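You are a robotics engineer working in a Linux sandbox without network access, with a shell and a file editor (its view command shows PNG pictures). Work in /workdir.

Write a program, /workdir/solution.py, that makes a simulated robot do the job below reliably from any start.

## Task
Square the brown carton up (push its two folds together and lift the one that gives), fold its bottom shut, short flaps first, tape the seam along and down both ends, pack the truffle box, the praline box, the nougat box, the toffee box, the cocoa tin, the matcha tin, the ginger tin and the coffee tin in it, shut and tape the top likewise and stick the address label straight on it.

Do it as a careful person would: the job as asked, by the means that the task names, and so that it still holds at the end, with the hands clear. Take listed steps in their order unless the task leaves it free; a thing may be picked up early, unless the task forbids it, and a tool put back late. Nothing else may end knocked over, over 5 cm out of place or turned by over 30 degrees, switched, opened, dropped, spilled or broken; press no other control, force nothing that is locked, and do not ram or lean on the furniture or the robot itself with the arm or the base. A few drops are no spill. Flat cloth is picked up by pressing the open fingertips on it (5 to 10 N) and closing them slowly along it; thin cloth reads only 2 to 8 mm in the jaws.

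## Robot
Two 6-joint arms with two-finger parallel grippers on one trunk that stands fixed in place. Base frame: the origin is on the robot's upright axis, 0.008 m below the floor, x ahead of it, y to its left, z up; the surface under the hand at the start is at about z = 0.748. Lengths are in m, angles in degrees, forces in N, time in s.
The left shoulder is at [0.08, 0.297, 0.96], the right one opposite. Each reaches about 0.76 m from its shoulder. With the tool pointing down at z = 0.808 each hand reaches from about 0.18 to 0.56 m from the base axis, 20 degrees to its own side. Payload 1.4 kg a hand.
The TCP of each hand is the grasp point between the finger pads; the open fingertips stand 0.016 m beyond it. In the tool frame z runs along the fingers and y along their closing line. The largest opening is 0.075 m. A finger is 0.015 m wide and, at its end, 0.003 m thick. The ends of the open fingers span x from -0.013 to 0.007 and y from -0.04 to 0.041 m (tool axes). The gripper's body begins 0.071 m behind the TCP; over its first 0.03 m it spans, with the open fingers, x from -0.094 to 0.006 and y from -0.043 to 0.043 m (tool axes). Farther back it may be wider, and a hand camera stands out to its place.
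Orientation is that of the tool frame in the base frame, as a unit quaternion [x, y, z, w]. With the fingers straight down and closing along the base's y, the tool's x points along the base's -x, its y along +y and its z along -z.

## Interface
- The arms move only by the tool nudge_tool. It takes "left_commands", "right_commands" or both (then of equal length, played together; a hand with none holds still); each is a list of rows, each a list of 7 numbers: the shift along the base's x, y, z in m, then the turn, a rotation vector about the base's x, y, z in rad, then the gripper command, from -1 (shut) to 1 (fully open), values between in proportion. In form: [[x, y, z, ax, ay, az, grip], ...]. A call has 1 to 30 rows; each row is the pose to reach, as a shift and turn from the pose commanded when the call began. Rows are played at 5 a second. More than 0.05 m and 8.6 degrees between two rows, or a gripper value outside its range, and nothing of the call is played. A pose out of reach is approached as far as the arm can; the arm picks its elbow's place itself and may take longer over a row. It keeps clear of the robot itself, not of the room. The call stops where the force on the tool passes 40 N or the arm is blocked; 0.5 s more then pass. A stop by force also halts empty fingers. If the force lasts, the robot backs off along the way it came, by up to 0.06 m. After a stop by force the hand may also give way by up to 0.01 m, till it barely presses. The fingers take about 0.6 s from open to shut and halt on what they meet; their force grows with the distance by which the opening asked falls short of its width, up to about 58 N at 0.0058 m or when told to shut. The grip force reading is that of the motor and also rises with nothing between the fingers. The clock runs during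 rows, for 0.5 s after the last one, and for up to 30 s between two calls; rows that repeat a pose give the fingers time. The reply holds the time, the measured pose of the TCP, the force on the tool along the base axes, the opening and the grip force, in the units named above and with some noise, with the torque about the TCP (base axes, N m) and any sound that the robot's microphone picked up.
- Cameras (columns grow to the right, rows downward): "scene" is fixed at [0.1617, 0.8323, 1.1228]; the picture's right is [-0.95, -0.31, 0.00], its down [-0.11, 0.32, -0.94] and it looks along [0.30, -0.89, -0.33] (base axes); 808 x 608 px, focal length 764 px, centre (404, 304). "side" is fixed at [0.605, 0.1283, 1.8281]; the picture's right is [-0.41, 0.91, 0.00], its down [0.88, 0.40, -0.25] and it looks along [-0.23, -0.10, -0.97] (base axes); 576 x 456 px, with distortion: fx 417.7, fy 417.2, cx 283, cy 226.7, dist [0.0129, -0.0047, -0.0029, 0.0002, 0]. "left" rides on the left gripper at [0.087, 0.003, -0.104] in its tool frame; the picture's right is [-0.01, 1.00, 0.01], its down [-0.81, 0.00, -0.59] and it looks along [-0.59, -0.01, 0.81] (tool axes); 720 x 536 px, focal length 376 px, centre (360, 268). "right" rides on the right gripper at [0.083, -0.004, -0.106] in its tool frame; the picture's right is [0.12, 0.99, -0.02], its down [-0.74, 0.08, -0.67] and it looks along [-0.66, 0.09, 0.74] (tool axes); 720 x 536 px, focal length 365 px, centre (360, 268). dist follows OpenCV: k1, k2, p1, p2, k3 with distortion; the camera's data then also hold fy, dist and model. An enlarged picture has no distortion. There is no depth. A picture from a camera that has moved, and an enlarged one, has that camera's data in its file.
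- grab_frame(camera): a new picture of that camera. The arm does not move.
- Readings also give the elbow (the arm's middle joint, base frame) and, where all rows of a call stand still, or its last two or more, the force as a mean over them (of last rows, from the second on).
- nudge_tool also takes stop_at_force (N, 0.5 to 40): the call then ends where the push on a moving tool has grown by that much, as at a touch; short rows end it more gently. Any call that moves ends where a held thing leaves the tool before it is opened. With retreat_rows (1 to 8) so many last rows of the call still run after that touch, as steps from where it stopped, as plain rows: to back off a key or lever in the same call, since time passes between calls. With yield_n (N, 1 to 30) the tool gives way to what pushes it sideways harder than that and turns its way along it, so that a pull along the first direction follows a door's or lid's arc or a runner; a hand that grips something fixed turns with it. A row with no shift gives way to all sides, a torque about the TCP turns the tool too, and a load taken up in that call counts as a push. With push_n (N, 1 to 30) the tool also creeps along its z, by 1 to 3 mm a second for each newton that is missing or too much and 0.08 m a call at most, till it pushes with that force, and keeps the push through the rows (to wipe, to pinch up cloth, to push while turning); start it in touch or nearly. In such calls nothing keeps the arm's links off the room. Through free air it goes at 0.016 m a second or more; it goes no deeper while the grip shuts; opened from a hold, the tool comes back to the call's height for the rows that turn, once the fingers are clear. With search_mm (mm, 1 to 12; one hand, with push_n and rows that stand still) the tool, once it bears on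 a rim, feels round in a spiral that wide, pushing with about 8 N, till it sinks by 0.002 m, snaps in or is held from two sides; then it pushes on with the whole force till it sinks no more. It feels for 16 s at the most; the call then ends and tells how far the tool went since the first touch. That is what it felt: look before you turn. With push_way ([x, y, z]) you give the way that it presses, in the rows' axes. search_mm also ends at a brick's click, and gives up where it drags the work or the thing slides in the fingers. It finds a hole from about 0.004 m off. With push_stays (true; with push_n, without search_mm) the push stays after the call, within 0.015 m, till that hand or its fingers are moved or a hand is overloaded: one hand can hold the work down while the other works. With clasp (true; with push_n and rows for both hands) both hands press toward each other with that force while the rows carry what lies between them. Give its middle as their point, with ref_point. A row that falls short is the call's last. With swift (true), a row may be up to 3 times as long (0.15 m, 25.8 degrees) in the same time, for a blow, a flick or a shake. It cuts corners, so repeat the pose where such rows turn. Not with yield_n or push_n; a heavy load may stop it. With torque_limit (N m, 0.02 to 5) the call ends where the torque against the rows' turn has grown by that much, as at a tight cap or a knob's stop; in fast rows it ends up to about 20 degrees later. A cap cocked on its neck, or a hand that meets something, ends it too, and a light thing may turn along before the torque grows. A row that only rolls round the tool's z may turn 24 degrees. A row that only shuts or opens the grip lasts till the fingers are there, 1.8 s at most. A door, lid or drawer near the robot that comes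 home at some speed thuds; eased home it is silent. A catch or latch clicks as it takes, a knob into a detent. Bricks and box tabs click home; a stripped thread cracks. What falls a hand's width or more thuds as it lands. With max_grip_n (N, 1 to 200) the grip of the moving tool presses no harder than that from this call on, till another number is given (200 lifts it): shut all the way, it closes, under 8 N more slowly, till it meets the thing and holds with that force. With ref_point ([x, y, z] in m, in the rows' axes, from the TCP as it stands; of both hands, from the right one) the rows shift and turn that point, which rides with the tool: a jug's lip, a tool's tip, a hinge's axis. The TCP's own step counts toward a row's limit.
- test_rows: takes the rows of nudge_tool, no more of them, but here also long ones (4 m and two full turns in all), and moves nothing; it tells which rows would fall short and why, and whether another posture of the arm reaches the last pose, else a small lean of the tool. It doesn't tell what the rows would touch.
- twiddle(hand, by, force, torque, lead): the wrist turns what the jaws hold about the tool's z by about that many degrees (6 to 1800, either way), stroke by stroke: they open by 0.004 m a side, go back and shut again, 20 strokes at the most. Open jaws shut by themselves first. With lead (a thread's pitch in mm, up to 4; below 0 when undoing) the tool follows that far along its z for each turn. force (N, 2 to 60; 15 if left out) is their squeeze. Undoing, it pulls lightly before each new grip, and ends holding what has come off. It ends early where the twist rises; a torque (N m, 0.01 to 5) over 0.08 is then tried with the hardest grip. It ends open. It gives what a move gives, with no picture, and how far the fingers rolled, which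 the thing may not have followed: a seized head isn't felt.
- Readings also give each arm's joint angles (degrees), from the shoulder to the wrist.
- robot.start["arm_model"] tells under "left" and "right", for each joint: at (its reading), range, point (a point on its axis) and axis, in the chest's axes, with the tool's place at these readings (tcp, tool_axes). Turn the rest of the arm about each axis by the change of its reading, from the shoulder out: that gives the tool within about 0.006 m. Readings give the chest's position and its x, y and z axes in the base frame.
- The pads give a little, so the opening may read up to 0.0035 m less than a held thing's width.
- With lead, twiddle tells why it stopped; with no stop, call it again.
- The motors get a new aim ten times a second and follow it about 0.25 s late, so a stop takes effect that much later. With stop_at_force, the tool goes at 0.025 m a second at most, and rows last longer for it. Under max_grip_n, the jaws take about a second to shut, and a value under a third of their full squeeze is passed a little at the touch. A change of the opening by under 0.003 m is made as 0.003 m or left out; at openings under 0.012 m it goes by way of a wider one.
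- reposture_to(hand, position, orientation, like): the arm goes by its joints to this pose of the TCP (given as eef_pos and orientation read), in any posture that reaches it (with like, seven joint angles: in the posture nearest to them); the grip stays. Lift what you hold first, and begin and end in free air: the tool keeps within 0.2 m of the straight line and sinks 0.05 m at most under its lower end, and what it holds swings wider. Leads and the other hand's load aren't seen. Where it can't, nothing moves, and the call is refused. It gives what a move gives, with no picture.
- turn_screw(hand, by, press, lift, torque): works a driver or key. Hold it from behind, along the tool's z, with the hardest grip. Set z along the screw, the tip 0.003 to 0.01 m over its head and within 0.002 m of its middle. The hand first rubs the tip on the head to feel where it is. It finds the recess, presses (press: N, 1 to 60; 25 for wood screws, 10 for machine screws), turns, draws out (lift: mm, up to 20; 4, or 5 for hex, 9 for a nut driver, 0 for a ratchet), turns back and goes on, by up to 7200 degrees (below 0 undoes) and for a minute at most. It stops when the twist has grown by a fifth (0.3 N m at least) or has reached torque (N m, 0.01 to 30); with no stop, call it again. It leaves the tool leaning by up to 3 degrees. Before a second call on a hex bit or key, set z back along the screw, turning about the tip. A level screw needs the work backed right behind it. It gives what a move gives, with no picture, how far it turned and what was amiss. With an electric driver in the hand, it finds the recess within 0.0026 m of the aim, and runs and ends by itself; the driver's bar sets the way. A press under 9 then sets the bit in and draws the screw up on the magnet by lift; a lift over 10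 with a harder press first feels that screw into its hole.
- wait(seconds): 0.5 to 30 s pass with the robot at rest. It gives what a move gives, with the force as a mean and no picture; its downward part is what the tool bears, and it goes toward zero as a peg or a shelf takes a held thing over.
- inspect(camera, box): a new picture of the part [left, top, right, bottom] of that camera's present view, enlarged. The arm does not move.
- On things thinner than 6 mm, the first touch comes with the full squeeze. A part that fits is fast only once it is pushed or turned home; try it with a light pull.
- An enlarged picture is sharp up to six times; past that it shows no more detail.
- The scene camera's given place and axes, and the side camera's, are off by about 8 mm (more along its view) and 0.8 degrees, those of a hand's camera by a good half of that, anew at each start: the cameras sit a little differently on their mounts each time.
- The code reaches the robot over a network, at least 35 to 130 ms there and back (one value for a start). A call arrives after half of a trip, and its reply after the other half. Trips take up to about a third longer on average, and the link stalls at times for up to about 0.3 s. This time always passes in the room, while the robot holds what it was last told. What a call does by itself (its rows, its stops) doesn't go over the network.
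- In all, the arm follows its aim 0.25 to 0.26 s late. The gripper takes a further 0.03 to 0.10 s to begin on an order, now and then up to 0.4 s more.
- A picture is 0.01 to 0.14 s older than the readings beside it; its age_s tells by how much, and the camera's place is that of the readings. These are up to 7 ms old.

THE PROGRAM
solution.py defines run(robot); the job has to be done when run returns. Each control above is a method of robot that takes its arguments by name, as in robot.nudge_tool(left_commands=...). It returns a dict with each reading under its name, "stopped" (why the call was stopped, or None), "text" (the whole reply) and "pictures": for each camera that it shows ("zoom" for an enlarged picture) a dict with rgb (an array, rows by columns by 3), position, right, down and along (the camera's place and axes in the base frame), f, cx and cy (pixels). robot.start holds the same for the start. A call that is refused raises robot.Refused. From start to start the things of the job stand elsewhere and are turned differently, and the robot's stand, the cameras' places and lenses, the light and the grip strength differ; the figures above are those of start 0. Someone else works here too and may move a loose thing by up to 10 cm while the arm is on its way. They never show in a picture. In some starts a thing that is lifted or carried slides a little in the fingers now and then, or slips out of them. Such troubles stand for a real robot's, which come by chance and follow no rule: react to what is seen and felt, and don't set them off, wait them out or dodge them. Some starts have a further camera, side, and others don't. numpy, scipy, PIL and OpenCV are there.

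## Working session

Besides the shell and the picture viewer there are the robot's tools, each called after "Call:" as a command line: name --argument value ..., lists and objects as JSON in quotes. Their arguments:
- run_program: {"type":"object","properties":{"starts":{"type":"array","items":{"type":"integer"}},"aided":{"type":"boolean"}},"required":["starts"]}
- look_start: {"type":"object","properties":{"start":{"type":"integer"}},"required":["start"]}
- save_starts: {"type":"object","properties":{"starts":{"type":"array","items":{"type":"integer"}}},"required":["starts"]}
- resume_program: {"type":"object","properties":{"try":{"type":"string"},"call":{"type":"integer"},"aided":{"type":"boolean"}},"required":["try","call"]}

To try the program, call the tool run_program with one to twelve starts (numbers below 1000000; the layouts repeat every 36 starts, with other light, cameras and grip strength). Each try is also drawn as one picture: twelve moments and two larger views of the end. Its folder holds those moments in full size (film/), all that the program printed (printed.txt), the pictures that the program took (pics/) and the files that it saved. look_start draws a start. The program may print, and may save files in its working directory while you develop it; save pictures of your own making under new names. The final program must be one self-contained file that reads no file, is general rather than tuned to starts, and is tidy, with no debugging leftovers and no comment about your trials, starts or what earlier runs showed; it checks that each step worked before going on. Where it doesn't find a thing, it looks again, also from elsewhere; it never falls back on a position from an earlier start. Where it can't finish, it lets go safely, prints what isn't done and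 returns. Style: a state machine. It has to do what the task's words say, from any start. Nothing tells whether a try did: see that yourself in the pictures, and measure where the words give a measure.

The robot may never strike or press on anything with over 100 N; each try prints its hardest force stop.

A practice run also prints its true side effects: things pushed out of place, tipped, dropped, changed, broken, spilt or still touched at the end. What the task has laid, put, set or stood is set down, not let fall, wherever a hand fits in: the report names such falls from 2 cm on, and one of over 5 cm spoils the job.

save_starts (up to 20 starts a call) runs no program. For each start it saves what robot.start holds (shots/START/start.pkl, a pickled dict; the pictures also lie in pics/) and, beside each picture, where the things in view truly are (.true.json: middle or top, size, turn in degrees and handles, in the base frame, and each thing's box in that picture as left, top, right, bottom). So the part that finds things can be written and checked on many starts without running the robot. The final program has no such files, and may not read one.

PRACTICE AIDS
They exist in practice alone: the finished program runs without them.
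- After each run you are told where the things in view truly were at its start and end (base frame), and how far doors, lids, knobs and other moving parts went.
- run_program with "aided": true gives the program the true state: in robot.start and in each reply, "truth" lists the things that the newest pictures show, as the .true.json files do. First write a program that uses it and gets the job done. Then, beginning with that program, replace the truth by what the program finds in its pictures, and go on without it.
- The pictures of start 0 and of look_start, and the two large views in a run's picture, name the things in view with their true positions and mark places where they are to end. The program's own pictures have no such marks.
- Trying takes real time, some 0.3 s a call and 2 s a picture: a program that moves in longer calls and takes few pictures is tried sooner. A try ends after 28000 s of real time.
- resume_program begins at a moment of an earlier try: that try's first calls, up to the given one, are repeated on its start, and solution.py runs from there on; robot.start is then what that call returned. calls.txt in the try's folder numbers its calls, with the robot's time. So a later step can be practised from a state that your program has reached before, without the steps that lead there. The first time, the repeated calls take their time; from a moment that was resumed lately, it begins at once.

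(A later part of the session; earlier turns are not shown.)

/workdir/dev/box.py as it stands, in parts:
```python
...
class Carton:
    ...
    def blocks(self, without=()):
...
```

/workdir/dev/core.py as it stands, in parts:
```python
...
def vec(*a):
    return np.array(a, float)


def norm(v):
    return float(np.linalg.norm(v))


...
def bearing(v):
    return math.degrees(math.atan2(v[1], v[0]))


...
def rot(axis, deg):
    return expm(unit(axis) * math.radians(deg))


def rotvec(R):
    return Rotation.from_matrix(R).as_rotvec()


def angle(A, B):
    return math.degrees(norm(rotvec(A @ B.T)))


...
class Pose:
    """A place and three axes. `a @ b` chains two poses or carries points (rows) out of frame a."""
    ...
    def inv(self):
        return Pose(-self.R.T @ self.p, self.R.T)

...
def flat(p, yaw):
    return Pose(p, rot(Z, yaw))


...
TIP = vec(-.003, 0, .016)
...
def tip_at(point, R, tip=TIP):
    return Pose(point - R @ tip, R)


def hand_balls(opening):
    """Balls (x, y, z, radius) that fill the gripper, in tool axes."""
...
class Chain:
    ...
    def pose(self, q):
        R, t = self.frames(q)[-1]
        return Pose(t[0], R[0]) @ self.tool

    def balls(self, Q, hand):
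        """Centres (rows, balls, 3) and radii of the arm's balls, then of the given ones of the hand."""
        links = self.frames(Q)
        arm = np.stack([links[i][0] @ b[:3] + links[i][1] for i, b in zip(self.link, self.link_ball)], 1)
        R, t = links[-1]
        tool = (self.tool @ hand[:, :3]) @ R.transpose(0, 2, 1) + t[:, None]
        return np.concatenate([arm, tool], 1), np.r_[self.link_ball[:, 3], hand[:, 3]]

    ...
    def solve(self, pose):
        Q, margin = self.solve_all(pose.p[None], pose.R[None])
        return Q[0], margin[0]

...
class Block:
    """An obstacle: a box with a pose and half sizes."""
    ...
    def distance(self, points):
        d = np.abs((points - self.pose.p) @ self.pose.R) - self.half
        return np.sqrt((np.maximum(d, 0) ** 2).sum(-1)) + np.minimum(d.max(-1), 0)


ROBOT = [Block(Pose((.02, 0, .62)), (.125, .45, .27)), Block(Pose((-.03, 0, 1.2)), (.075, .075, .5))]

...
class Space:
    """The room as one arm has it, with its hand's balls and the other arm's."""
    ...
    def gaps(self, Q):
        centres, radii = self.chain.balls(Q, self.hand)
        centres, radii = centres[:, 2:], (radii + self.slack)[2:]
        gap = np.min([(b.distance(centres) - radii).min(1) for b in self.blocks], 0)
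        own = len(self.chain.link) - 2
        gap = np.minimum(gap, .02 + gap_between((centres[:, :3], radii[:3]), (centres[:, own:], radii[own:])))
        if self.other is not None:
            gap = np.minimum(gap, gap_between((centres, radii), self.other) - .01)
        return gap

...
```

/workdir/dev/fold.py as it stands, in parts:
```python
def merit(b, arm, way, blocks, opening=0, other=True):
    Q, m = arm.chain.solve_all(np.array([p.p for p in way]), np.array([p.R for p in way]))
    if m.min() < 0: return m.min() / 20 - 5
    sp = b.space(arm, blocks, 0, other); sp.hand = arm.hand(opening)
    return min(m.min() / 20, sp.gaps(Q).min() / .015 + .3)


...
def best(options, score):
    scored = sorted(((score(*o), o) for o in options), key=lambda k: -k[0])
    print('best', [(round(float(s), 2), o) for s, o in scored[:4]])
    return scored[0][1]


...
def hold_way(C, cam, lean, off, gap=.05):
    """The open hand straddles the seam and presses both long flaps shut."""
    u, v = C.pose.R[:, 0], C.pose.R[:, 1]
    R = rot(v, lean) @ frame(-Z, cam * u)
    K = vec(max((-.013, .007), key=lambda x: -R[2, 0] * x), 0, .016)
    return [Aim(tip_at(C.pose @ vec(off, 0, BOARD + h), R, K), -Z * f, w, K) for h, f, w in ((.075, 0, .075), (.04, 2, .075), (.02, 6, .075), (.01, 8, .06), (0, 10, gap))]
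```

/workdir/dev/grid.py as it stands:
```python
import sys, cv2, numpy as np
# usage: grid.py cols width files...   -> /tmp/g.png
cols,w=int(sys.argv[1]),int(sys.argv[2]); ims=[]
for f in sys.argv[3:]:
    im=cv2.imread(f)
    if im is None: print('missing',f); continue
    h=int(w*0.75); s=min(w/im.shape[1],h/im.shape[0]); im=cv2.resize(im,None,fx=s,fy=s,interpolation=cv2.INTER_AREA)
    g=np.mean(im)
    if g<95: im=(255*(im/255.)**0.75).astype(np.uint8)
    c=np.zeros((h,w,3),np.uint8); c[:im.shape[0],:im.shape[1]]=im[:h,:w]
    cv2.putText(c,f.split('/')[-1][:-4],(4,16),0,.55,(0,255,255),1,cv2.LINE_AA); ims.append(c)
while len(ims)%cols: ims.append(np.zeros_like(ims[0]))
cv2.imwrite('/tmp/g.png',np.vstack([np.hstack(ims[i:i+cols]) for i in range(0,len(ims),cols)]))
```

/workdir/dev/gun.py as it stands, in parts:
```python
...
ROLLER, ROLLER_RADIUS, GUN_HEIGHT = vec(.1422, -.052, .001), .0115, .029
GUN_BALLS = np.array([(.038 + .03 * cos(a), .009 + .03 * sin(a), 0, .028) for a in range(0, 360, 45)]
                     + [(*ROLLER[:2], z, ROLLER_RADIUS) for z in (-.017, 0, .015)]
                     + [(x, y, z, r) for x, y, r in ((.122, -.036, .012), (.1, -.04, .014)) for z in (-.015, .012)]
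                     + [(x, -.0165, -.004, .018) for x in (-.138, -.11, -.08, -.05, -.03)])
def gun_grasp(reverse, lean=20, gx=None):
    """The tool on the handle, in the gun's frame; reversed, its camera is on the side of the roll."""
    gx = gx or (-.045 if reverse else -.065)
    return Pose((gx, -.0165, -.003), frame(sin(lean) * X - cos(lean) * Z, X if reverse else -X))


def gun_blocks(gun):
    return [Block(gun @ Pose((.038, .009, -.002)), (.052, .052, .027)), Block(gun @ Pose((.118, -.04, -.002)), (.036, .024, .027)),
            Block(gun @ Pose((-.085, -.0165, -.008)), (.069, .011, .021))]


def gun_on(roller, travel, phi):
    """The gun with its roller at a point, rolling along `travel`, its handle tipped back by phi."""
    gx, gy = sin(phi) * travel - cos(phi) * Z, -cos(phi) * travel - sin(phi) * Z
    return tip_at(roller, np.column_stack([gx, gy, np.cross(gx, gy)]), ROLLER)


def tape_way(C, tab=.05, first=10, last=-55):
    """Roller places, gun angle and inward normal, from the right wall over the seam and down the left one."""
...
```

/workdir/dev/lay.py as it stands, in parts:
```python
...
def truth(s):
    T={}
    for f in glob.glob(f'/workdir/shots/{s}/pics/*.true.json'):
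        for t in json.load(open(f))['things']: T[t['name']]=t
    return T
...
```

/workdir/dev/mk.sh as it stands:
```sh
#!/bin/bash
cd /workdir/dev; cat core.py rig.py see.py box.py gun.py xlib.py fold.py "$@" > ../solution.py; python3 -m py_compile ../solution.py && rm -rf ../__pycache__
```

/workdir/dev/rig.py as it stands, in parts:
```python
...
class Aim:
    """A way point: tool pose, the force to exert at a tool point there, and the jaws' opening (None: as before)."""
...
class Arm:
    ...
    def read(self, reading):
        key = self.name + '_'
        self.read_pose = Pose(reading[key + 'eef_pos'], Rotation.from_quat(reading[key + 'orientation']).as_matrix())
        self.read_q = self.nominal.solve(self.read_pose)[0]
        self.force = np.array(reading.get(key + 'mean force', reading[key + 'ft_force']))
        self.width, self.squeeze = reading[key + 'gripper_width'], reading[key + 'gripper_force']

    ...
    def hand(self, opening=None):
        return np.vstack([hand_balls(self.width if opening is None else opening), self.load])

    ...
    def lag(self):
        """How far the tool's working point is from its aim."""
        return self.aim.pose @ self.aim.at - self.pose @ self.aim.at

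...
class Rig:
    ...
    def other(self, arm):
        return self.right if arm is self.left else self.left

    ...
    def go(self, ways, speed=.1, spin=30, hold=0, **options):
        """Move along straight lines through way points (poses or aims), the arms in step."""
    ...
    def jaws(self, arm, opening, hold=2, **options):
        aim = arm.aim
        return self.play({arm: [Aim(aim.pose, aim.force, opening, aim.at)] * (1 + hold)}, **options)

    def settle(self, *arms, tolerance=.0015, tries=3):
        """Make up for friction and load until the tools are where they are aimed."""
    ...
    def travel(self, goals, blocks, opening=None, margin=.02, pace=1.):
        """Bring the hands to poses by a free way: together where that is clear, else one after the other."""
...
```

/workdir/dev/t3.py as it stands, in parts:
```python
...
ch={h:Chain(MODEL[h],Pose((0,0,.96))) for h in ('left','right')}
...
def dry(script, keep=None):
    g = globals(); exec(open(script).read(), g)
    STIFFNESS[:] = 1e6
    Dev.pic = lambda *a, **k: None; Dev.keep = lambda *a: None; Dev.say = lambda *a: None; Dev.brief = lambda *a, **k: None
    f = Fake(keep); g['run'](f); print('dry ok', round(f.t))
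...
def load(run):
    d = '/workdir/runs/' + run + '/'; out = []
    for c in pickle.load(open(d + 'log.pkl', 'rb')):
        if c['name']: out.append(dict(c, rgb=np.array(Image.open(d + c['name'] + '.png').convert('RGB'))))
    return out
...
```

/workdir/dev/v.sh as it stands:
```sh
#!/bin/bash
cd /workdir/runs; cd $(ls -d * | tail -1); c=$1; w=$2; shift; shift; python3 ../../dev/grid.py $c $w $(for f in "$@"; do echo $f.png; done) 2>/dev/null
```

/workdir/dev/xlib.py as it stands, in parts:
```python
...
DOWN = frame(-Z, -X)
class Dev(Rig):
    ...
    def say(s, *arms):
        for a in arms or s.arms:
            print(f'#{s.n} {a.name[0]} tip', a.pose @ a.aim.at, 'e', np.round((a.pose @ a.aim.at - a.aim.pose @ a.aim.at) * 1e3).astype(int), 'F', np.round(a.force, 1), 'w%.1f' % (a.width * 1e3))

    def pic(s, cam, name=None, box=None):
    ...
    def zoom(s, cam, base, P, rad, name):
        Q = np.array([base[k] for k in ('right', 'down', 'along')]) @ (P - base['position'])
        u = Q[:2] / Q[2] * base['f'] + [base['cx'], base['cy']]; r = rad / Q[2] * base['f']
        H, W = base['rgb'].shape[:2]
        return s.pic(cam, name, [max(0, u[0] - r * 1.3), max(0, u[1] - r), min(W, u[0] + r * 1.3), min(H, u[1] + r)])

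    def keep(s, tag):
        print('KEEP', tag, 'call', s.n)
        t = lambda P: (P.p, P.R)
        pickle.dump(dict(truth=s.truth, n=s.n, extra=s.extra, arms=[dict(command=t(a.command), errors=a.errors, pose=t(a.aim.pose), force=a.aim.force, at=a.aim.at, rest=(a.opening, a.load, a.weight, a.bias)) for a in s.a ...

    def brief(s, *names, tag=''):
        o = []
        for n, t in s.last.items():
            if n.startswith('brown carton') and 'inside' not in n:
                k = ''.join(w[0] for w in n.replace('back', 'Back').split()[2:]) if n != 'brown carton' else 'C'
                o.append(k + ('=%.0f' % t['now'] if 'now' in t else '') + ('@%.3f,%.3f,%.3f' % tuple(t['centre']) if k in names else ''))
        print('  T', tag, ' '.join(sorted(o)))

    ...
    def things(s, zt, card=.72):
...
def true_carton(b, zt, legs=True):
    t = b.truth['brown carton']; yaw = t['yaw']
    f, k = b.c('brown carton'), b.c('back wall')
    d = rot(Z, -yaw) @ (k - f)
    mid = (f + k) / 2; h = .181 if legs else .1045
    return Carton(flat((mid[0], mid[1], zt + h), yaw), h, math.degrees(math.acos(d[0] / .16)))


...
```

```bash
cd /workdir/dev; cat > e18.py <<'EOF'

def run(robot):
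    b=Dev(robot); L,R=b.arms
    B=[Block(Pose((.5,0,.75)),(.4,.7,.1))]
    park={L:Pose((.2,.62,.97),rot(Z,60)@DOWN),R:Pose((.2,-.62,.97),rot(Z,-60)@DOWN)}
    rng=np.random.default_rng(1); out=[]
    for arm in (R,L):
        b.travel({b.other(arm):park[b.other(arm)]},B)
        b.travel({arm:arm.chain.pose(np.radians([0,0,90,0,90,0]))},B)
        s=1 if arm is R else -1
        lim=arm.chain.limits
        Q=rng.uniform(lim[:,0]+.1,lim[:,1]-.1,(20000,6)); Q[:,0]=s*np.radians(rng.uniform(-40,125,len(Q))); Q[:,1]=np.radians(rng.uniform(-60,80,len(Q))); Q[:,2]=np.radians(rng.uniform(30,170,len(Q)))
        g=Space(arm.chain,arm.hand(.075),[]).gaps(Q)
        n=0
        for q in Q[(g>-.06)&(g<.05)]:
            P=arm.chain.pose(q)
            if P.p[2]<.75 or P.p[0]<.12 or norm(arm.solve(P)[0]-q)>.01: continue
            qs=np.linspace(arm.q,q,30)[1:]
            rows=[[*map(float,p.p-arm.command.p),*map(float,rotvec(p.R@arm.command.R.T)),1.] for p in map(arm.chain.pose,qs)]
            try: t=robot.test_rows(**{arm.name+'_commands':rows})['text']
            except robot.Refused as e: t='REF '+str(e)
            out.append((arm.name,qs,t)); n+=1
            if n>=(260 if arm is R else 100): break
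    pickle.dump(out,open('rows.pkl','wb'))
EOF
./mk.sh e18.py
```

```text
(no output)
```

Call:
run_program --starts '[0]' --aided true

```text
start 0: the program ran to its end; ended at 54 s after 364 calls; force stops 0; side effects: none; picture: runs/049_start0/film.png
truly, at the start (base frame, m): brown carton middle [0.387, 0.045, 0.749], turned -89.0 degrees; truffle box middle [0.423, 0.257, 0.766], turned -152.0 degrees; brown carton inside top [0.343, 0.044, 0.831], turned -89.0 degrees; praline box middle [0.328, 0.382, 0.766], turned 79.0 degrees; nougat box middle [0.602, 0.26, 0.766], turned 83.0 degrees; toffee box middle [0.51, 0.197, 0.766], turned -107.0 degrees; cocoa tin middle [0.322, 0.272, 0.766], turned 84.0 degrees; matcha tin middle [0.476, 0.336, 0.766], turned -6.0 degrees; ginger tin middle [0.392, 0.38, 0.766], turned 173.0 degrees; coffee tin middle [0.311, 0.206, 0.766], turned 79.0 degrees; address label middle [0.366, -0.559, 0.823], turned -68.0 degrees; brown carton back bottom flap middle [0.3, -0.117, 0.759], turned to 0.0 degrees (shut 90.0, open 0.0); brown carton front bottom flap middle [0.296, 0.043, 0.749], turned to 0.0 degrees (shut 90.0, open 0.0); brown carton left bottom flap middle [0.299, 0.078, 0.756], turned to 0.0 degrees (shut 90.0, open 0.0); brown carton back wall middle [0.391, -0.115, 0.759], turned to 178.0 degrees (shut 90.0, open 0.0); brown carton left wall middle [0.387, 0.08, 0.756], turned to 2.0 degrees (shut 90.0, open 0.0)
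truly, at the end (base frame, m): brown carton middle [0.387, 0.045, 0.749], turned -89.0 degrees; truffle box middle [0.423, 0.257, 0.766], turned -152.0 degrees; brown carton inside top [0.343, 0.044, 0.831], turned -89.0 degrees; praline box middle [0.328, 0.382, 0.766], turned 79.0 degrees; nougat box middle [0.602, 0.26, 0.766], turned 83.0 degrees; toffee box middle [0.51, 0.197, 0.766], turned -107.0 degrees; cocoa tin middle [0.322, 0.272, 0.766], turned 84.0 degrees; matcha tin middle [0.476, 0.336, 0.766], turned -6.0 degrees; ginger tin middle [0.392, 0.38, 0.766], turned 173.0 degrees; coffee tin middle [0.311, 0.206, 0.766], turned 79.0 degrees; address label middle [0.366, -0.559, 0.823], turned -68.0 degrees; label feeder middle [0.396, -0.546, 0.785], turned -68.0 degrees; red tape gun middle [0.37, -0.36, 0.777], turned -11.0 degrees
truly, parts that move: brown carton back bottom flap turns from 90 (shut) to 0 (open) degrees: 0 at the start, 0 to 0 on the way, 0 at the end; brown carton front bottom flap turns from 90 (shut) to 0 (open) degrees: 0 at the start, 0 to 0 on the way, 0 at the end; brown carton left bottom flap turns from 90 (shut) to 0 (open) degrees: 0 at the start, 0 to 0 on the way, 0 at the end; brown carton back wall turns from 90 (shut) to 0 (open) degrees: 178 at the start, 178 to 178 on the way, 178 at the end; brown carton left wall turns from 90 (shut) to 0 (open) degrees: 2 at the start, 2 to 2 on the way, 2 at the end
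```

```bash
cd /workdir/dev; ./q <<'EOF'
from t3 import *
import re, collections
D=pickle.load(open('../runs/049_start0/rows.pkl','rb'))
c=collections.Counter(re.sub(r'[-\d.]+','N',t)[:230] for _,_,t in D)
for k,v in c.most_common(6): print(v,k)
print([t for _,_,t in D if 'body' in t][0])
EOF
```

```text
242 every row is in reach
15 right hand would fall short: row N (row N: the arm would meet the robot's body; short by N m and N degrees; no clear posture reaches the last pose from here; it does with the tool turned by [N, N, N] degrees about the base axes)
11 right hand would fall short: row N, N, N (row N: the arm would meet the robot's body; short by N m and N degrees; no clear posture reaches the last pose from here)
7 right hand would fall short: row N, N, N, N (row N: the arm would meet the robot's body; short by N m and N degrees; no clear posture reaches the last pose from here; it does with the tool turned by [N, N, N] degrees about the bas
6 left hand would fall short: row N, N, N (row N: the arm would meet the robot's body; short by N m and N degrees; no clear posture reaches the last pose from here)
5 right hand would fall short: row N, N (row N: the arm would meet the robot's body; short by N m and N degrees; no clear posture reaches the last pose from here; it does with the tool turned by [N, N, N] degrees about the base axes
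right hand would fall short: row 27, 28, 29 (row 27: the arm would meet the robot's body; short by 0.01 m and 2.0 degrees; no clear posture reaches the last pose from here; it does with the tool turned by [-13.0, -4.0, -7.0] degrees about the base axes)
```

```bash
cd /workdir/dev; ./q <<'EOF'
from t3 import *
import re
D=pickle.load(open('../runs/049_start0/rows.pkl','rb'))
bad=[];good=[]
for h,qs,t in D:
    m=re.search(r"\(row (\d+): the arm would meet the robot's body",t)
    if m: bad.append((h,qs[int(m[1])-1])); good.append((h,qs[int(m[1])-2]))
    elif 'every row' in t: good.append((h,qs[-1]))
    else: print(t[:150])
H=hand_balls(.075)
def info(h,q):
    c,r=ch[h].balls(q,H); c=c[0]
    o=[]
    for blk in (Block(Pose((.02,0,.62)),(.125,.45,.27)),):
        d=(blk.distance(c)-r); d[:3]=9; o+=[d.min(),d.argmin(),c[d.argmin()]]
    d=np.hypot(c[:,0],c[:,1])-r; o+=[d.min(),d.argmin(),c[d.argmin()]]
    d=np.hypot(*(c[:,:2]-ch[h].base[:2]).T)-r+np.maximum(c[:,2]-.98,0); d[:7]=9; o+=[d.min(),d.argmin()]
    return o
print(len(bad),len(good))
for h,q in bad[:60]:
    o=info(h,q); print(h[0],'plat %.3f b%d'%tuple(o[:2]),np.round(o[2],2),'mast %.3f b%d'%tuple(o[3:5]),np.round(o[5],2),'base %.3f b%d'%tuple(o[6:]),'g %.3f'%Space(ch[h],H,[]).gaps(q)[0])
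G=[info(*k) for k in good]
print('good plat',np.round(sorted(o[0] for o in G)[:15],3)); print('good mast',np.round(sorted(o[3] for o in G)[:15],3))
EOF
```

```text
right hand would fall short: row 29 (row 29: the arm would meet the other arm; short by 0.019 m and 3.0 degrees; no clear posture reaches the last pos
right hand would fall short: row 28, 29 (row 28: the arm would meet the other arm; short by 0.009 m and 1.0 degrees; no clear posture reaches the last
right hand would fall short: row 27, 28, 29 (row 27: joint 5, 6 at its end (1 is at the shoulder); short by 0.006 m and 95.0 degrees; another posture 
right hand would fall short: row 26, 27, 28, 29 (row 26: the arm would meet the other arm; short by 0.024 m and 2.0 degrees; no clear posture reaches 
right hand would fall short: row 26, 27, 28, 29 (row 26: joint 3 at its end (1 is at the shoulder); short by 0.007 m and 187.0 degrees; another postur
right hand would fall short: row 28, 29 (row 28: the arm would meet the other arm; short by 0.012 m and 1.0 degrees; no clear posture reaches the last
right hand would fall short: row 23, 24, 25, 26, 27, 28, 29 (row 23: joint 3 at its end (1 is at the shoulder); short by 0.008 m and 240.0 degrees; no
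right hand would fall short: row 29 (row 29: the arm would meet the other arm; short by 0.03 m and 3.0 degrees; no clear posture reaches the last pose
right hand would fall short: row 24 (row 24: joint 3 at its end (1 is at the shoulder); short by 0.005 m and 237.0 degrees; another posture of the arm
right hand would fall short: row 28, 29 (row 28: the arm would meet the other arm; short by 0.025 m and 3.0 degrees; no clear posture reaches the last
left hand would fall short: row 25 (row 25: joint 4 at its end (1 is at the shoulder); short by 0.009 m and 224.0 degrees; another posture of the arm 
left hand would fall short: row 26 (row 26: joint 3 at its end (1 is at the shoulder); short by 0.009 m and 241.0 degrees; another posture of the arm 
106 348
r plat -0.002 b46 [ 0.16 -0.03  0.86] mast 0.146 b46 [ 0.16 -0.03  0.86] base 0.269 b11 g -0.009
r plat 0.001 b14 [ 0.11 -0.37  0.9 ] mast 0.227 b4 [-0.01 -0.27  1.21] base 0.058 b24 g -0.001
r plat 0.205 b3 [ 0.06 -0.36  1.14] mast 0.049 b46 [ 0.01 -0.07  1.5 ] base 0.350 b9 g -0.034
r plat 0.004 b14 [ 0.15 -0.32  0.8 ] mast 0.262 b0 [ 0.08 -0.3   0.96] base 0.081 b46 g 0.002
r plat 0.013 b13 [ 0.16 -0.26  0.89] mast 0.222 b4 [-0.03 -0.27  1.2 ] base 0.065 b31 g 0.011
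r plat -0.001 b22 [ 0.15 -0.45  0.82] mast 0.267 b0 [ 0.08 -0.3   0.96] base 0.118 b46 g -0.003
r plat 0.017 b43 [ 0.19 -0.13  0.88] mast 0.158 b9 [ 0.17 -0.1   1.17] base 0.108 b46 g 0.013
r plat -0.025 b30 [0.13 0.19 0.87] mast 0.120 b4 [ 0.15 -0.07  1.1 ] base 0.323 b7 g -0.030
r plat 0.002 b24 [ 0.16 -0.35  0.88] mast 0.262 b0 [ 0.08 -0.3   0.96] base 0.089 b30 g -0.002
r plat 0.007 b45 [ 0.19 -0.09  0.85] mast 0.163 b4 [ 0.17 -0.12  1.15] base 0.177 b30 g -0.001
r plat -0.004 b23 [ 0.15 -0.34  0.89] mast 0.250 b2 [-0.02 -0.3   1.04] base 0.065 b37 g -0.006
r plat 0.030 b46 [ 0.12 -0.25  0.94] mast 0.237 b45 [ 0.18 -0.21  1.07] base 0.061 b46 g 0.022
r plat -0.011 b36 [ 0.15 -0.37  0.78] mast 0.262 b0 [ 0.08 -0.3   0.96] base 0.098 b34 g -0.016
r plat 0.205 b3 [ 0.06 -0.36  1.14] mast 0.066 b30 [ 0.05 -0.06  1.51] base 0.299 b8 g -0.013
r plat 0.004 b14 [ 0.15 -0.17  0.79] mast 0.192 b46 [ 0.16 -0.14  0.95] base 0.130 b15 g 0.002
r plat -0.015 b5 [ 0.17 -0.11  0.9 ] mast 0.156 b4 [ 0.16 -0.13  1.15] base 0.212 b7 g -0.023
r plat -0.006 b22 [ 0.15 -0.17  0.89] mast 0.198 b30 [ 0.17 -0.12  0.96] base 0.077 b46 g -0.009
r plat -0.016 b28 [ 0.14 -0.13  0.89] mast 0.111 b10 [ 0.13 -0.07  1.04] base 0.048 b46 g -0.018
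r plat 0.001 b14 [ 0.15 -0.43  0.77] mast 0.269 b0 [ 0.08 -0.31  0.96] base 0.116 b30 g -0.001
r plat 0.056 b46 [ 0.11 -0.25  0.96] mast 0.236 b14 [ 0.21 -0.12  0.95] base 0.052 b46 g 0.048
r plat -0.013 b45 [ 0.16 -0.04  0.92] mast 0.122 b45 [ 0.16 -0.04  0.92] base 0.156 b46 g -0.021
r plat -0.028 b12 [ 0.12 -0.16  0.87] mast 0.168 b32 [ 0.14 -0.11  0.93] base 0.058 b46 g -0.030
r plat 0.021 b13 [ 0.17 -0.19  0.8 ] mast 0.246 b15 [ 0.18 -0.18  0.81] base 0.111 b31 g 0.018
r plat 0.005 b29 [ 0.16 -0.3   0.81] mast 0.269 b0 [ 0.08 -0.31  0.96] base 0.039 b46 g 0.001
r plat -0.000 b48 [ 0.14 -0.1   0.9 ] mast 0.091 b46 [ 0.09 -0.06  0.91] base 0.161 b45 g -0.007
r plat 0.012 b30 [ 0.17 -0.06  0.86] mast 0.167 b30 [ 0.17 -0.06  0.86] base 0.183 b14 g 0.006
r plat -0.030 b30 [ 0.12 -0.16  0.87] mast 0.045 b10 [ 0.06 -0.06  0.96] base 0.135 b36 g -0.035
r plat -0.015 b23 [ 0.14 -0.05  0.89] mast 0.039 b46 [ 0.01 -0.06  0.95] base 0.205 b9 g -0.044
r plat -0.001 b14 [ 0.15 -0.45  0.84] mast 0.266 b0 [ 0.08 -0.3   0.96] base 0.111 b46 g -0.003
r plat 0.012 b46 [0.18 0.15 0.82] mast 0.107 b9 [ 0.14 -0.04  1.17] base 0.390 b31 g 0.005
r plat -0.004 b5 [ 0.16 -0.15  0.92] mast 0.173 b4 [ 0.16 -0.16  1.18] base 0.184 b45 g -0.012
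r plat -0.022 b46 [ 0.1  -0.14  0.89] mast 0.155 b46 [ 0.1  -0.14  0.89] base 0.103 b37 g -0.030
r plat 0.007 b15 [ 0.16 -0.34  0.81] mast 0.269 b0 [ 0.08 -0.31  0.96] base 0.100 b15 g 0.005
r plat 0.009 b22 [ 0.15 -0.16  0.91] mast 0.083 b10 [ 0.09 -0.08  1.04] base 0.065 b46 g -0.001
r plat -0.015 b24 [ 0.14 -0.    0.89] mast 0.105 b30 [0.12 0.02 0.92] base 0.239 b46 g -0.018
r plat -0.018 b32 [0.14 0.08 0.88] mast 0.132 b30 [0.12 0.08 0.9 ] base 0.260 b11 g -0.022
r plat 0.013 b15 [ 0.16 -0.03  0.8 ] mast 0.161 b15 [ 0.16 -0.03  0.8 ] base 0.200 b46 g 0.011
r plat -0.010 b46 [ 0.15 -0.24  0.82] mast 0.253 b36 [ 0.23 -0.14  0.86] base 0.093 b46 g -0.018
r plat -0.003 b15 [0.15 0.16 0.85] mast 0.146 b4 [ 0.18 -0.07  1.07] base 0.413 b9 g -0.005
r plat -0.007 b28 [ 0.15 -0.1   0.9 ] mast 0.127 b10 [ 0.15 -0.08  1.05] base 0.089 b46 g -0.010
r plat -0.009 b23 [ 0.15 -0.33  0.88] mast 0.220 b46 [ 0.15 -0.19  0.93] base 0.059 b37 g -0.011
r plat -0.040 b46 [ 0.1  -0.19  0.87] mast 0.070 b10 [ 0.11 -0.02  0.98] base 0.100 b46 g -0.047
r plat -0.019 b30 [ 0.13 -0.07  0.89] mast 0.136 b30 [ 0.13 -0.07  0.89] base 0.144 b11 g -0.024
r plat 0.059 b46 [ 0.12 -0.29  0.97] mast 0.251 b2 [ 0.01 -0.3   1.07] base 0.040 b46 g 0.051
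r plat -0.002 b37 [ 0.16 -0.24  0.89] mast 0.169 b46 [ 0.1  -0.16  0.96] base 0.099 b37 g -0.005
r plat 0.008 b46 [ 0.17 -0.25  0.84] mast 0.269 b0 [ 0.08 -0.31  0.96] base 0.103 b46 g 0.000
r plat 0.007 b37 [ 0.17 -0.27  0.87] mast 0.264 b4 [ 0.07 -0.3   1.22] base 0.093 b35 g 0.003
r plat 0.057 b46 [ 0.12 -0.29  0.97] mast 0.189 b10 [ 0.15 -0.17  1.12] base 0.041 b46 g 0.049
r plat -0.005 b46 [ 0.16 -0.29  0.83] mast 0.199 b14 [ 0.15 -0.14  0.79] base 0.081 b46 g -0.012
r plat -0.004 b46 [ 0.16 -0.17  0.81] mast 0.182 b15 [ 0.18 -0.04  0.71] base 0.145 b46 g -0.012
r plat 0.074 b46 [ 0.11 -0.32  0.98] mast 0.238 b4 [-0.06 -0.28  1.18] base 0.037 b46 g 0.067
r plat 0.013 b14 [ 0.16 -0.26  0.83] mast 0.268 b0 [ 0.08 -0.31  0.96] base 0.104 b22 g 0.011
r plat 0.006 b37 [ 0.16 -0.28  0.84] mast 0.260 b46 [ 0.21 -0.18  0.9 ] base 0.093 b27 g 0.002
r plat 0.002 b32 [ 0.16 -0.08  0.88] mast 0.155 b30 [ 0.16 -0.06  0.9 ] base 0.171 b46 g -0.003
r plat 0.020 b5 [ 0.21 -0.2   0.87] mast 0.235 b2 [ 0.16 -0.23  1.04] base 0.116 b46 g 0.012
r plat -0.007 b5 [0.18 0.07 0.9 ] mast 0.101 b4 [ 0.13 -0.07  1.11] base 0.327 b7 g -0.015
r plat 0.043 b14 [ 0.19 -0.1   0.91] mast 0.195 b36 [ 0.17 -0.13  0.98] base 0.065 b46 g 0.041
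r plat -0.006 b30 [ 0.15 -0.07  0.89] mast 0.145 b12 [ 0.15 -0.01  0.81] base 0.229 b30 g -0.012
r plat 0.024 b14 [ 0.09 -0.17  0.92] mast 0.111 b30 [ 0.05 -0.11  1.  ] base 0.058 b46 g 0.017
r plat -0.012 b46 [ 0.13 -0.46  0.89] mast 0.270 b0 [ 0.08 -0.31  0.96] base 0.113 b36 g -0.019
good plat [-0.036 -0.03  -0.029 -0.029 -0.026 -0.02  -0.02  -0.019 -0.017 -0.014 -0.013 -0.012 -0.012 -0.011 -0.011]
good mast [-0.     0.01   0.017  0.02   0.02   0.022  0.023  0.025  0.025  0.027  0.029  0.032  0.034  0.035  0.036]
```

```bash
cd /workdir/dev; ./q <<'EOF'
from t3 import *
import re
D=pickle.load(open('../runs/049_start0/rows.pkl','rb'))
bad=[];good=[]
for h,qs,t in D:
    m=re.search(r"\(row (\d+): the arm would meet the robot's body",t)
    if m: bad.append((h,qs[int(m[1])-1])); good.append((h,qs[int(m[1])-2]))
    elif 'every row' in t: good.append((h,qs[-1]))
H=hand_balls(.075)
ROBOT[:]=[Block(Pose((.02,0,.62)),(.13,.45,.275))]+[Block(Pose((.06,y,.94)),(.055,.06,.05)) for y in (.3,-.3)]
def near(h,q):
    c,r=ch[h].balls(q,H); c=c[0]; d=np.hypot(c[:,0]+.03,c[:,1])-r; i=d.argmin(); return '%.3f b%d %s r%.2f'%(d[i],i,np.round(c[i],2),r[i]),d[i]
for h,q in bad:
    g=Space(ch[h],H,[]).gaps(q)[0]
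    if g>.012: print('bad',h[0],round(g,3),near(h,q)[0],np.round(np.degrees(q)))
for h,q in good:
    s,d=near(h,q)
    if d<.06: print('good',s)
EOF
```

```text
bad r 0.036 0.059 b46 [ 0.01 -0.07  1.5 ] r0.02 [ 94. -22.  67.  -7. 137.  45.]
bad r 0.036 0.088 b30 [ 0.05 -0.06  1.51] r0.01 [ 92. -23.  88. -35. 117. -67.]
bad r 0.013 0.267 b15 [ 0.18 -0.18  0.81] r0.01 [ -3.  59. 119.  68.  61.  90.]
bad l 0.038 0.285 b0 [0.07 0.32 0.96] r0.05 [-75.  15. 125.  45.  50.  96.]
bad l 0.02 0.276 b0 [0.08 0.31 0.96] r0.05 [-15.  59. 114.  81.  65.  56.]
bad l 0.026 0.276 b0 [0.08 0.31 0.96] r0.05 [-15.  53. 130.  57.  28.  44.]
bad l 0.034 0.284 b0 [0.06 0.32 0.96] r0.05 [-90.  27. 125.  48.  44.  74.]
good 0.055 b46 [ 0.02 -0.05  1.49] r0.02
good 0.055 b45 [ 0.07 -0.01  1.17] r0.04
good 0.035 b46 [ 0.02 -0.02  1.19] r0.02
good 0.030 b5 [ 0.04 -0.    1.26] r0.04
good 0.051 b46 [ 0.   -0.06  1.39] r0.02
good 0.050 b46 [0.04 0.   1.24] r0.02
good 0.054 b46 [ 0.02 -0.05  0.96] r0.02
good 0.047 b5 [ 0.06 -0.01  1.25] r0.04
good 0.057 b5 [0.07 0.01 1.38] r0.04
good 0.059 b5 [ 0.07 -0.01  1.21] r0.04
good 0.054 b6 [ 0.06 -0.02  1.29] r0.04
good 0.056 b46 [-0.   -0.07  1.29] r0.02
good 0.050 b10 [ 0.06 -0.01  1.3 ] r0.04
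good 0.052 b5 [0.06 0.   1.35] r0.04
good 0.043 b46 [ 0.02 -0.04  1.11] r0.02
```

```bash
cd /workdir/dev; python3 - <<'EOF'
s=open('core.py').read()
a=s.index("ROBOT = ["); b=s.index("\n",a)
s=s[:a]+"""ROBOT = [Block(Pose(middle), half) for middle, half in (
    ((.02, 0, .62), (.135, .49, .275)), ((.06, .3, .94), (.055, .06, .05)), ((.06, -.3, .94), (.055, .06, .05)),
    ((-.03, 0, 1.2), (.035, .04, .5)), ((-.03, 0, 1.56), (.12, .12, .1)))]"""+s[b:]
s=s.replace("""        centres, radii = centres[:, 2:], (radii + self.slack)[2:]
        gap = np.min([(b.distance(centres) - radii).min(1) for b in self.blocks], 0)
""","""        centres, radii = centres[:, 2:], (radii + self.slack)[2:]
        gap = np.min([(b.distance(centres[:, 1:]) - radii[1:]).min(1) for b in self.blocks], 0)
""")
open('core.py','w').write(s)
EOF
cat >> fold.py <<'EOF'


def true_gun(b):
    t = b.truth['red tape gun']
    return flat(t['centre'], t['yaw'])


def take_gun(b, gun, reverse, B):
    R = b.right; g = gun_grasp(reverse); P = gun @ g
    b.travel({R: P + Z * .06}, B + gun_blocks(gun), opening=.05); b.settle(R)
    b.pic('right', f'g{b.n}')
    b.go({R: P}, speed=.06, hold=1); b.settle(R); b.jaws(R, 0, hold=4); b.say(R)
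    R.load = np.column_stack([g.inv() @ GUN_BALLS[:, :3], GUN_BALLS[:, 3]]); R.weight = (4.4, g.inv() @ vec(.015, 0, 0))
    b.pic('right', f'g{b.n}')
    b.go({R: P + Z * .03}, speed=.05, hold=1); b.say(R); b.pic('right', f'g{b.n}')
    return g


def lay_gun(b, gun, g, B):
    R = b.right; P = gun @ g
    b.travel({R: P + Z * .03}, B, pace=.7); b.settle(R)
    b.go({R: P}, speed=.03, hold=1); R.weight = (0, TIP); R.load = np.zeros((0, 4)); b.go({R: P}, hold=1); b.say(R)
    b.jaws(R, .05, hold=3); b.go({R: P + Z * .06})


def gun_spot(b, B, zt, home):
    R = b.right; out = []
    for x, y in product(np.arange(.24, .6, .02), np.arange(-.7, 0, .02)):
        for rel in (-100, -90, -80, 80, 90, 100):
            yaw = bearing(vec(x, y, 0) - R.chain.base) + rel
            gun = tip_at(vec(x, y, zt + GUN_HEIGHT), rot(Z, yaw), vec(-.055, 0, 0))
            if (gun @ vec(.038, .009, 0))[0] < .3: continue
            pts = gun @ GUN_BALLS[:, :3]
            gap = min((k.distance(pts) - GUN_BALLS[:, 3]).min() for k in B[1:] + ROBOT)
            if gap < .01: continue
            m = min(merit(b, R, [gun @ gun_grasp(r), gun @ gun_grasp(r) + Z * .06], B[1:], .05) for r in (0, 1))
            out.append((min(m, gap / .03, 1) - norm(gun.p - home.p), x, y, yaw, gap, m, gun))
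    out.sort(key=lambda k: -k[0]); print([np.round(o[:6], 3) for o in out[:3]])
    return out[0][-1]
EOF
cat > e19.py <<'EOF'

def run(robot):
    b=Dev(robot,'048_start0/back',cal=0); L,R=b.arms; zt=.748
    b.pic('side','a'); gun=true_gun(b); C=true_carton(b,zt); C.folds.update(right=95,left=95,front=48,back=47)
    del b.truth['red tape gun']; B=b.things(zt)+C.blocks()
    spot=gun_spot(b,B,zt,gun)
    g=take_gun(b,gun,False,B); lay_gun(b,spot,g,B)
    b.pic('side','b'); gun=true_gun(b) if 'red tape gun' in b.truth else spot; print(gun.p-spot.p,angle(gun.R,spot.R))
    b.keep('turned')
    g=take_gun(b,gun,True,B)
    p,phi,n=tape_way(C)[0]; t=-C.pose.R[:,0]
    b.travel({R:gun_on(p-n*.03,t,phi)@g},B,pace=.7); b.settle(R); b.say(R)
    b.pic('side','c'); print(b.truth.get('red tape gun'),(R.pose@g.inv()).p); b.pic('scene','d'); b.pic('right','e'); b.brief('C')
    b.keep('ready')
EOF
./mk.sh e19.py; ./q <<'EOF'
from t3 import *
dry('e19.py','048_start0/back')
EOF
```

```text
[array([ 0.828,  0.52 , -0.38 , 69.76 ,  0.046,  1.24 ]), array([ 0.806,  0.54 , -0.36 , 72.538,  0.042,  1.03 ]), array([ 0.795,  0.54 , -0.38 , 70.182,  0.053,  0.986])]
[0. 0. 0.] 0.0
None [ 0.5904 -0.2652  1.0098]
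dry ok 36
```

Call:
resume_program --try "048_start0" --call 275 --aided true

```text
start 0: the program ran to its end; ended at 428 s after 35 calls; force stops 0; side effects: order gun is still touched; picture: runs/050_start0/film.png
truly, at the start (base frame, m): brown carton middle [0.387, 0.045, 0.749], turned -89.0 degrees; truffle box middle [0.423, 0.257, 0.766], turned -152.0 degrees; brown carton inside top [0.343, 0.044, 0.831], turned -89.0 degrees; praline box middle [0.328, 0.382, 0.766], turned 79.0 degrees; nougat box middle [0.602, 0.26, 0.766], turned 83.0 degrees; toffee box middle [0.51, 0.197, 0.766], turned -107.0 degrees; cocoa tin middle [0.322, 0.272, 0.766], turned 84.0 degrees; matcha tin middle [0.476, 0.336, 0.766], turned -6.0 degrees; ginger tin middle [0.392, 0.38, 0.766], turned 173.0 degrees; coffee tin middle [0.311, 0.206, 0.766], turned 79.0 degrees; address label middle [0.366, -0.559, 0.823], turned -68.0 degrees; brown carton back bottom flap middle [0.3, -0.117, 0.759], turned to 0.0 degrees (shut 90.0, open 0.0); brown carton front bottom flap middle [0.296, 0.043, 0.749], turned to 0.0 degrees (shut 90.0, open 0.0); brown carton left bottom flap middle [0.299, 0.078, 0.756], turned to 0.0 degrees (shut 90.0, open 0.0); brown carton back wall middle [0.391, -0.115, 0.759], turned to 178.0 degrees (shut 90.0, open 0.0); brown carton left wall middle [0.387, 0.08, 0.756], turned to 2.0 degrees (shut 90.0, open 0.0)
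truly, at the end (base frame, m): brown carton middle [0.358, -0.167, 0.879], turned -42.0 degrees; truffle box middle [0.423, 0.257, 0.766], turned -152.0 degrees; brown carton inside top [0.412, -0.106, 0.924], turned -42.0 degrees; praline box middle [0.328, 0.382, 0.766], turned 79.0 degrees; nougat box middle [0.602, 0.26, 0.766], turned 83.0 degrees; toffee box middle [0.51, 0.197, 0.766], turned -107.0 degrees; cocoa tin middle [0.322, 0.272, 0.766], turned 84.0 degrees; matcha tin middle [0.476, 0.336, 0.766], turned -6.0 degrees; ginger tin middle [0.392, 0.38, 0.766], turned 173.0 degrees; coffee tin middle [0.311, 0.206, 0.766], turned 79.0 degrees; address label middle [0.366, -0.559, 0.823], turned -68.0 degrees; red tape gun middle [0.592, -0.265, 1.01], turned 140.0 degrees; brown carton right bottom flap middle [0.472, -0.158, 0.921], turned to 97.3 degrees (shut 90.0, open 0.0); brown carton back bottom flap middle [0.453, -0.068, 0.961], turned to 41.0 degrees (shut 90.0, open 0.0); brown carton front bottom flap middle [0.378, -0.145, 0.957], turned to 47.6 degrees (shut 90.0, open 0.0); carton leaflet middle [0.735, -0.18, 0.88], turned -92.0 degrees
truly, parts that move: brown carton back bottom flap turns from 90 (shut) to 0 (open) degrees: 0 at the start, 0 to 78.9 on the way, 41 at the end; brown carton front bottom flap turns from 90 (shut) to 0 (open) degrees: 0 at the start, 0 to 68.9 on the way, 47.6 at the end; brown carton left bottom flap turns from 90 (shut) to 0 (open) degrees: 0 at the start, 0 to 93.1 on the way, 93 at the end; brown carton back wall turns from 90 (shut) to 0 (open) degrees: 178 at the start, 91.7 to 178 on the way, 91.7 at the end; brown carton left wall turns from 90 (shut) to 0 (open) degrees: 2 at the start, 2 to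 2 on the way, 2 at the end; brown carton front top flap turns from 90 (shut) to 0 (open) degrees: 2.2 at the start, 2.1 to 2.2 on the way, 2.1 at the end; brown carton right bottom flap turns from 90 (shut) to 0 (open) degrees: 97.4 at the start, 97.3 to 97.4 on the way, 97.3 at the end; brown carton right top flap turns from 90 (shut) to 0 (open) degrees: 1.2 at the start, 1.2 to 1.2 on the way, 1.2 at the end
[array([ 0.828,  0.52 , -0.38 , 69.76 ,  0.046,  1.24 ]), array([ 0.806,  0.54 , -0.36 , 72.538,  0.042,  1.03 ]), array([ 0.795,  0.54 , -0.38 , 70.182,  0.053,  0.986])]
#284 r tip [ 0.3109 -0.366   0.7596] e [ 0 -1  0] F [ 1.5 -0.4 -0.2] w22.0
#286 r tip [ 0.3123 -0.3664  0.7887] e [ 1 -1 -1] F [ 1.1  0.  -5.4] w22.0
#292 r tip [ 0.5341 -0.3871  0.7581] e [-1  0 -2] F [ 3.3 -0.6  2.2] w22.0
[-0.002   0.0014  0.    ] 2.239761611081267
KEEP turned call 295
#301 r tip [ 0.5386 -0.3723  0.7562] e [-1  0 -2] F [-2.6  0.6  0.6] w22.0
#303 r tip [ 0.5373 -0.3705  0.7816] e [-2  2 -6] F [ 0.   0.  -4.3] w22.0
#307 r tip [ 0.5971 -0.245   1.0536] e [ 0  0 -1] F [-0.2  0.  -6.4] w22.0
{'name': 'red tape gun', 'centre': [0.592, -0.265, 1.01], 'size': [0.307, 0.125, 0.058], 'yaw': 140.0, 'tilt': 90, 'foot_top_z': [0.848, 1.173], 'handles': [[0.592, -0.264, 1.106]]} [ 0.5909 -0.2652  1.0091]
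  T  Bbf=41 C@0.358,-0.167,0.879 fbf=48 rbf=97
KEEP ready call 310
```

```bash
cd /workdir/dev
ls ../runs/050_start0; ./v.sh 3 600 b c d e g299 g304
```

```text
a.png
b.png
c.png
calls.txt
d.png
e.png
film
film.png
g278.png
g284.png
g286.png
g297.png
g301.png
g303.png
log.pkl
pics
printed.txt
ready.pkl
solution.py
turned.pkl
missing g299.png
missing g304.png
```

```bash
cd /workdir/dev; ./v.sh 3 560 b c d e g297 g303
```

```text
(no output)
```

View /tmp/g.png

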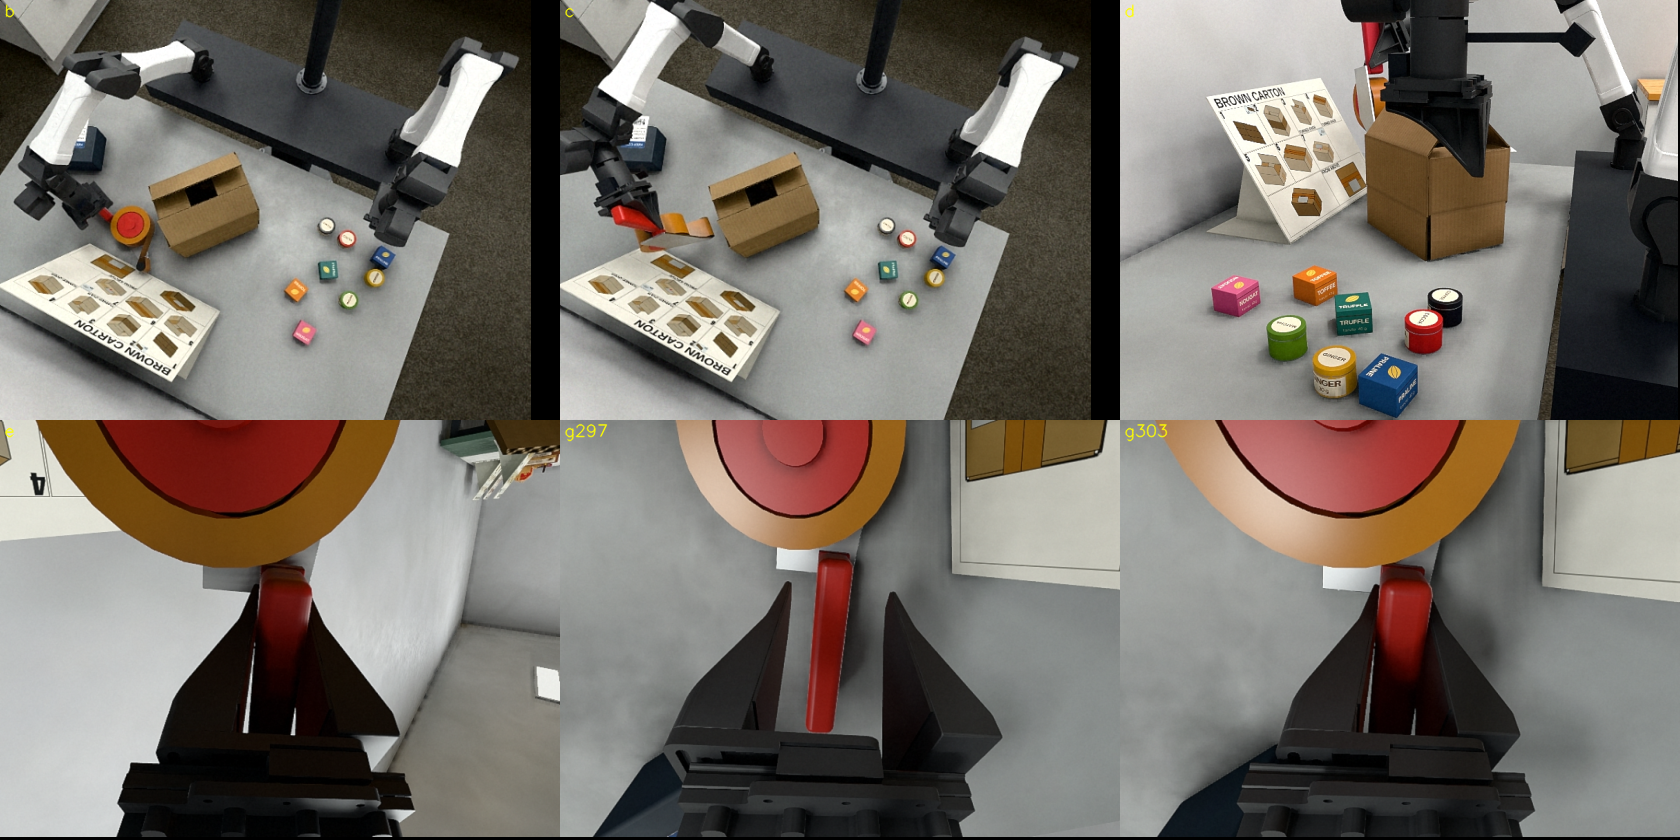

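```bash
cd /workdir/dev; cat >> fold.py <<'EOF'


def shut(b, C, B, force=14, off=-.08):
    L = b.left
    o = best(product((-1,), range(-60, 61, 10), (off,)), lambda *o: merit(b, L, [a.pose for a in hold_way(C, *o)], B + C.blocks(['front', 'back']), .075) - abs(o[1]) / 300)
    way = hold_way(C, *o)
    b.travel({L: way[0].pose}, B + C.blocks(), opening=.075); b.settle(L)
    a = way[-1]
    b.go({L: way[1:] + [Aim(a.pose, -Z * force, None, a.at)]}, speed=.04, hold=2); b.say(L)
    C.folds.update(front=90, back=90)


def local(C, arm):
    return np.round(C.pose.inv() @ (arm.pose @ arm.aim.at) * 1e3), np.round(C.pose.R.T @ arm.lag() * 1e3), np.round(C.pose.R.T @ arm.force, 1)
EOF
cat > e20.py <<'EOF'

def run(robot):
    b=Dev(robot,'050_start0/ready',cal=0); L,R=b.arms; zt=.748
    sd=b.pic('side','a'); C=true_carton(b,zt); C.folds.update(right=95,left=95,front=48,back=41)
    B=b.things(zt); g=gun_grasp(True); at=g.inv()@ROLLER
    shut(b,C,B)
    b.pic('side','b'); b.brief('C'); folds=C.folds; C=true_carton(b,zt); C.folds=folds; b.keep('shut'); known=set(b.truth)
    t=-C.pose.R[:,0]; W=tape_way(C)
    p,phi,n=W[0]; b.go({R:Aim(gun_on(p-n*.006,t,phi)@g,at=at)},speed=.04); b.settle(R)
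    for i,(p,phi,n) in enumerate(W[:11]):
        b.go({R:Aim(gun_on(p,t,phi)@g,n*(4+3*abs(n[2])),at=at)},speed=.03,hold=2)
        print(i,b.n,*local(C,R))
        if i%2==0:
            b.zoom('side',sd,p,.08,f'p{i}'); b.brief('C'); print('   gun',np.array(b.truth['red tape gun']['centre'])-(R.pose@g.inv()).p,[b.truth[k] for k in set(b.truth)-known if 'flap' not in k])
        if i in (0,6): b.keep(f'w{i}')
    b.pic('left','l'); b.pic('scene','s'); b.keep('top')
EOF
./mk.sh e20.py
```

```text
(no output)
```

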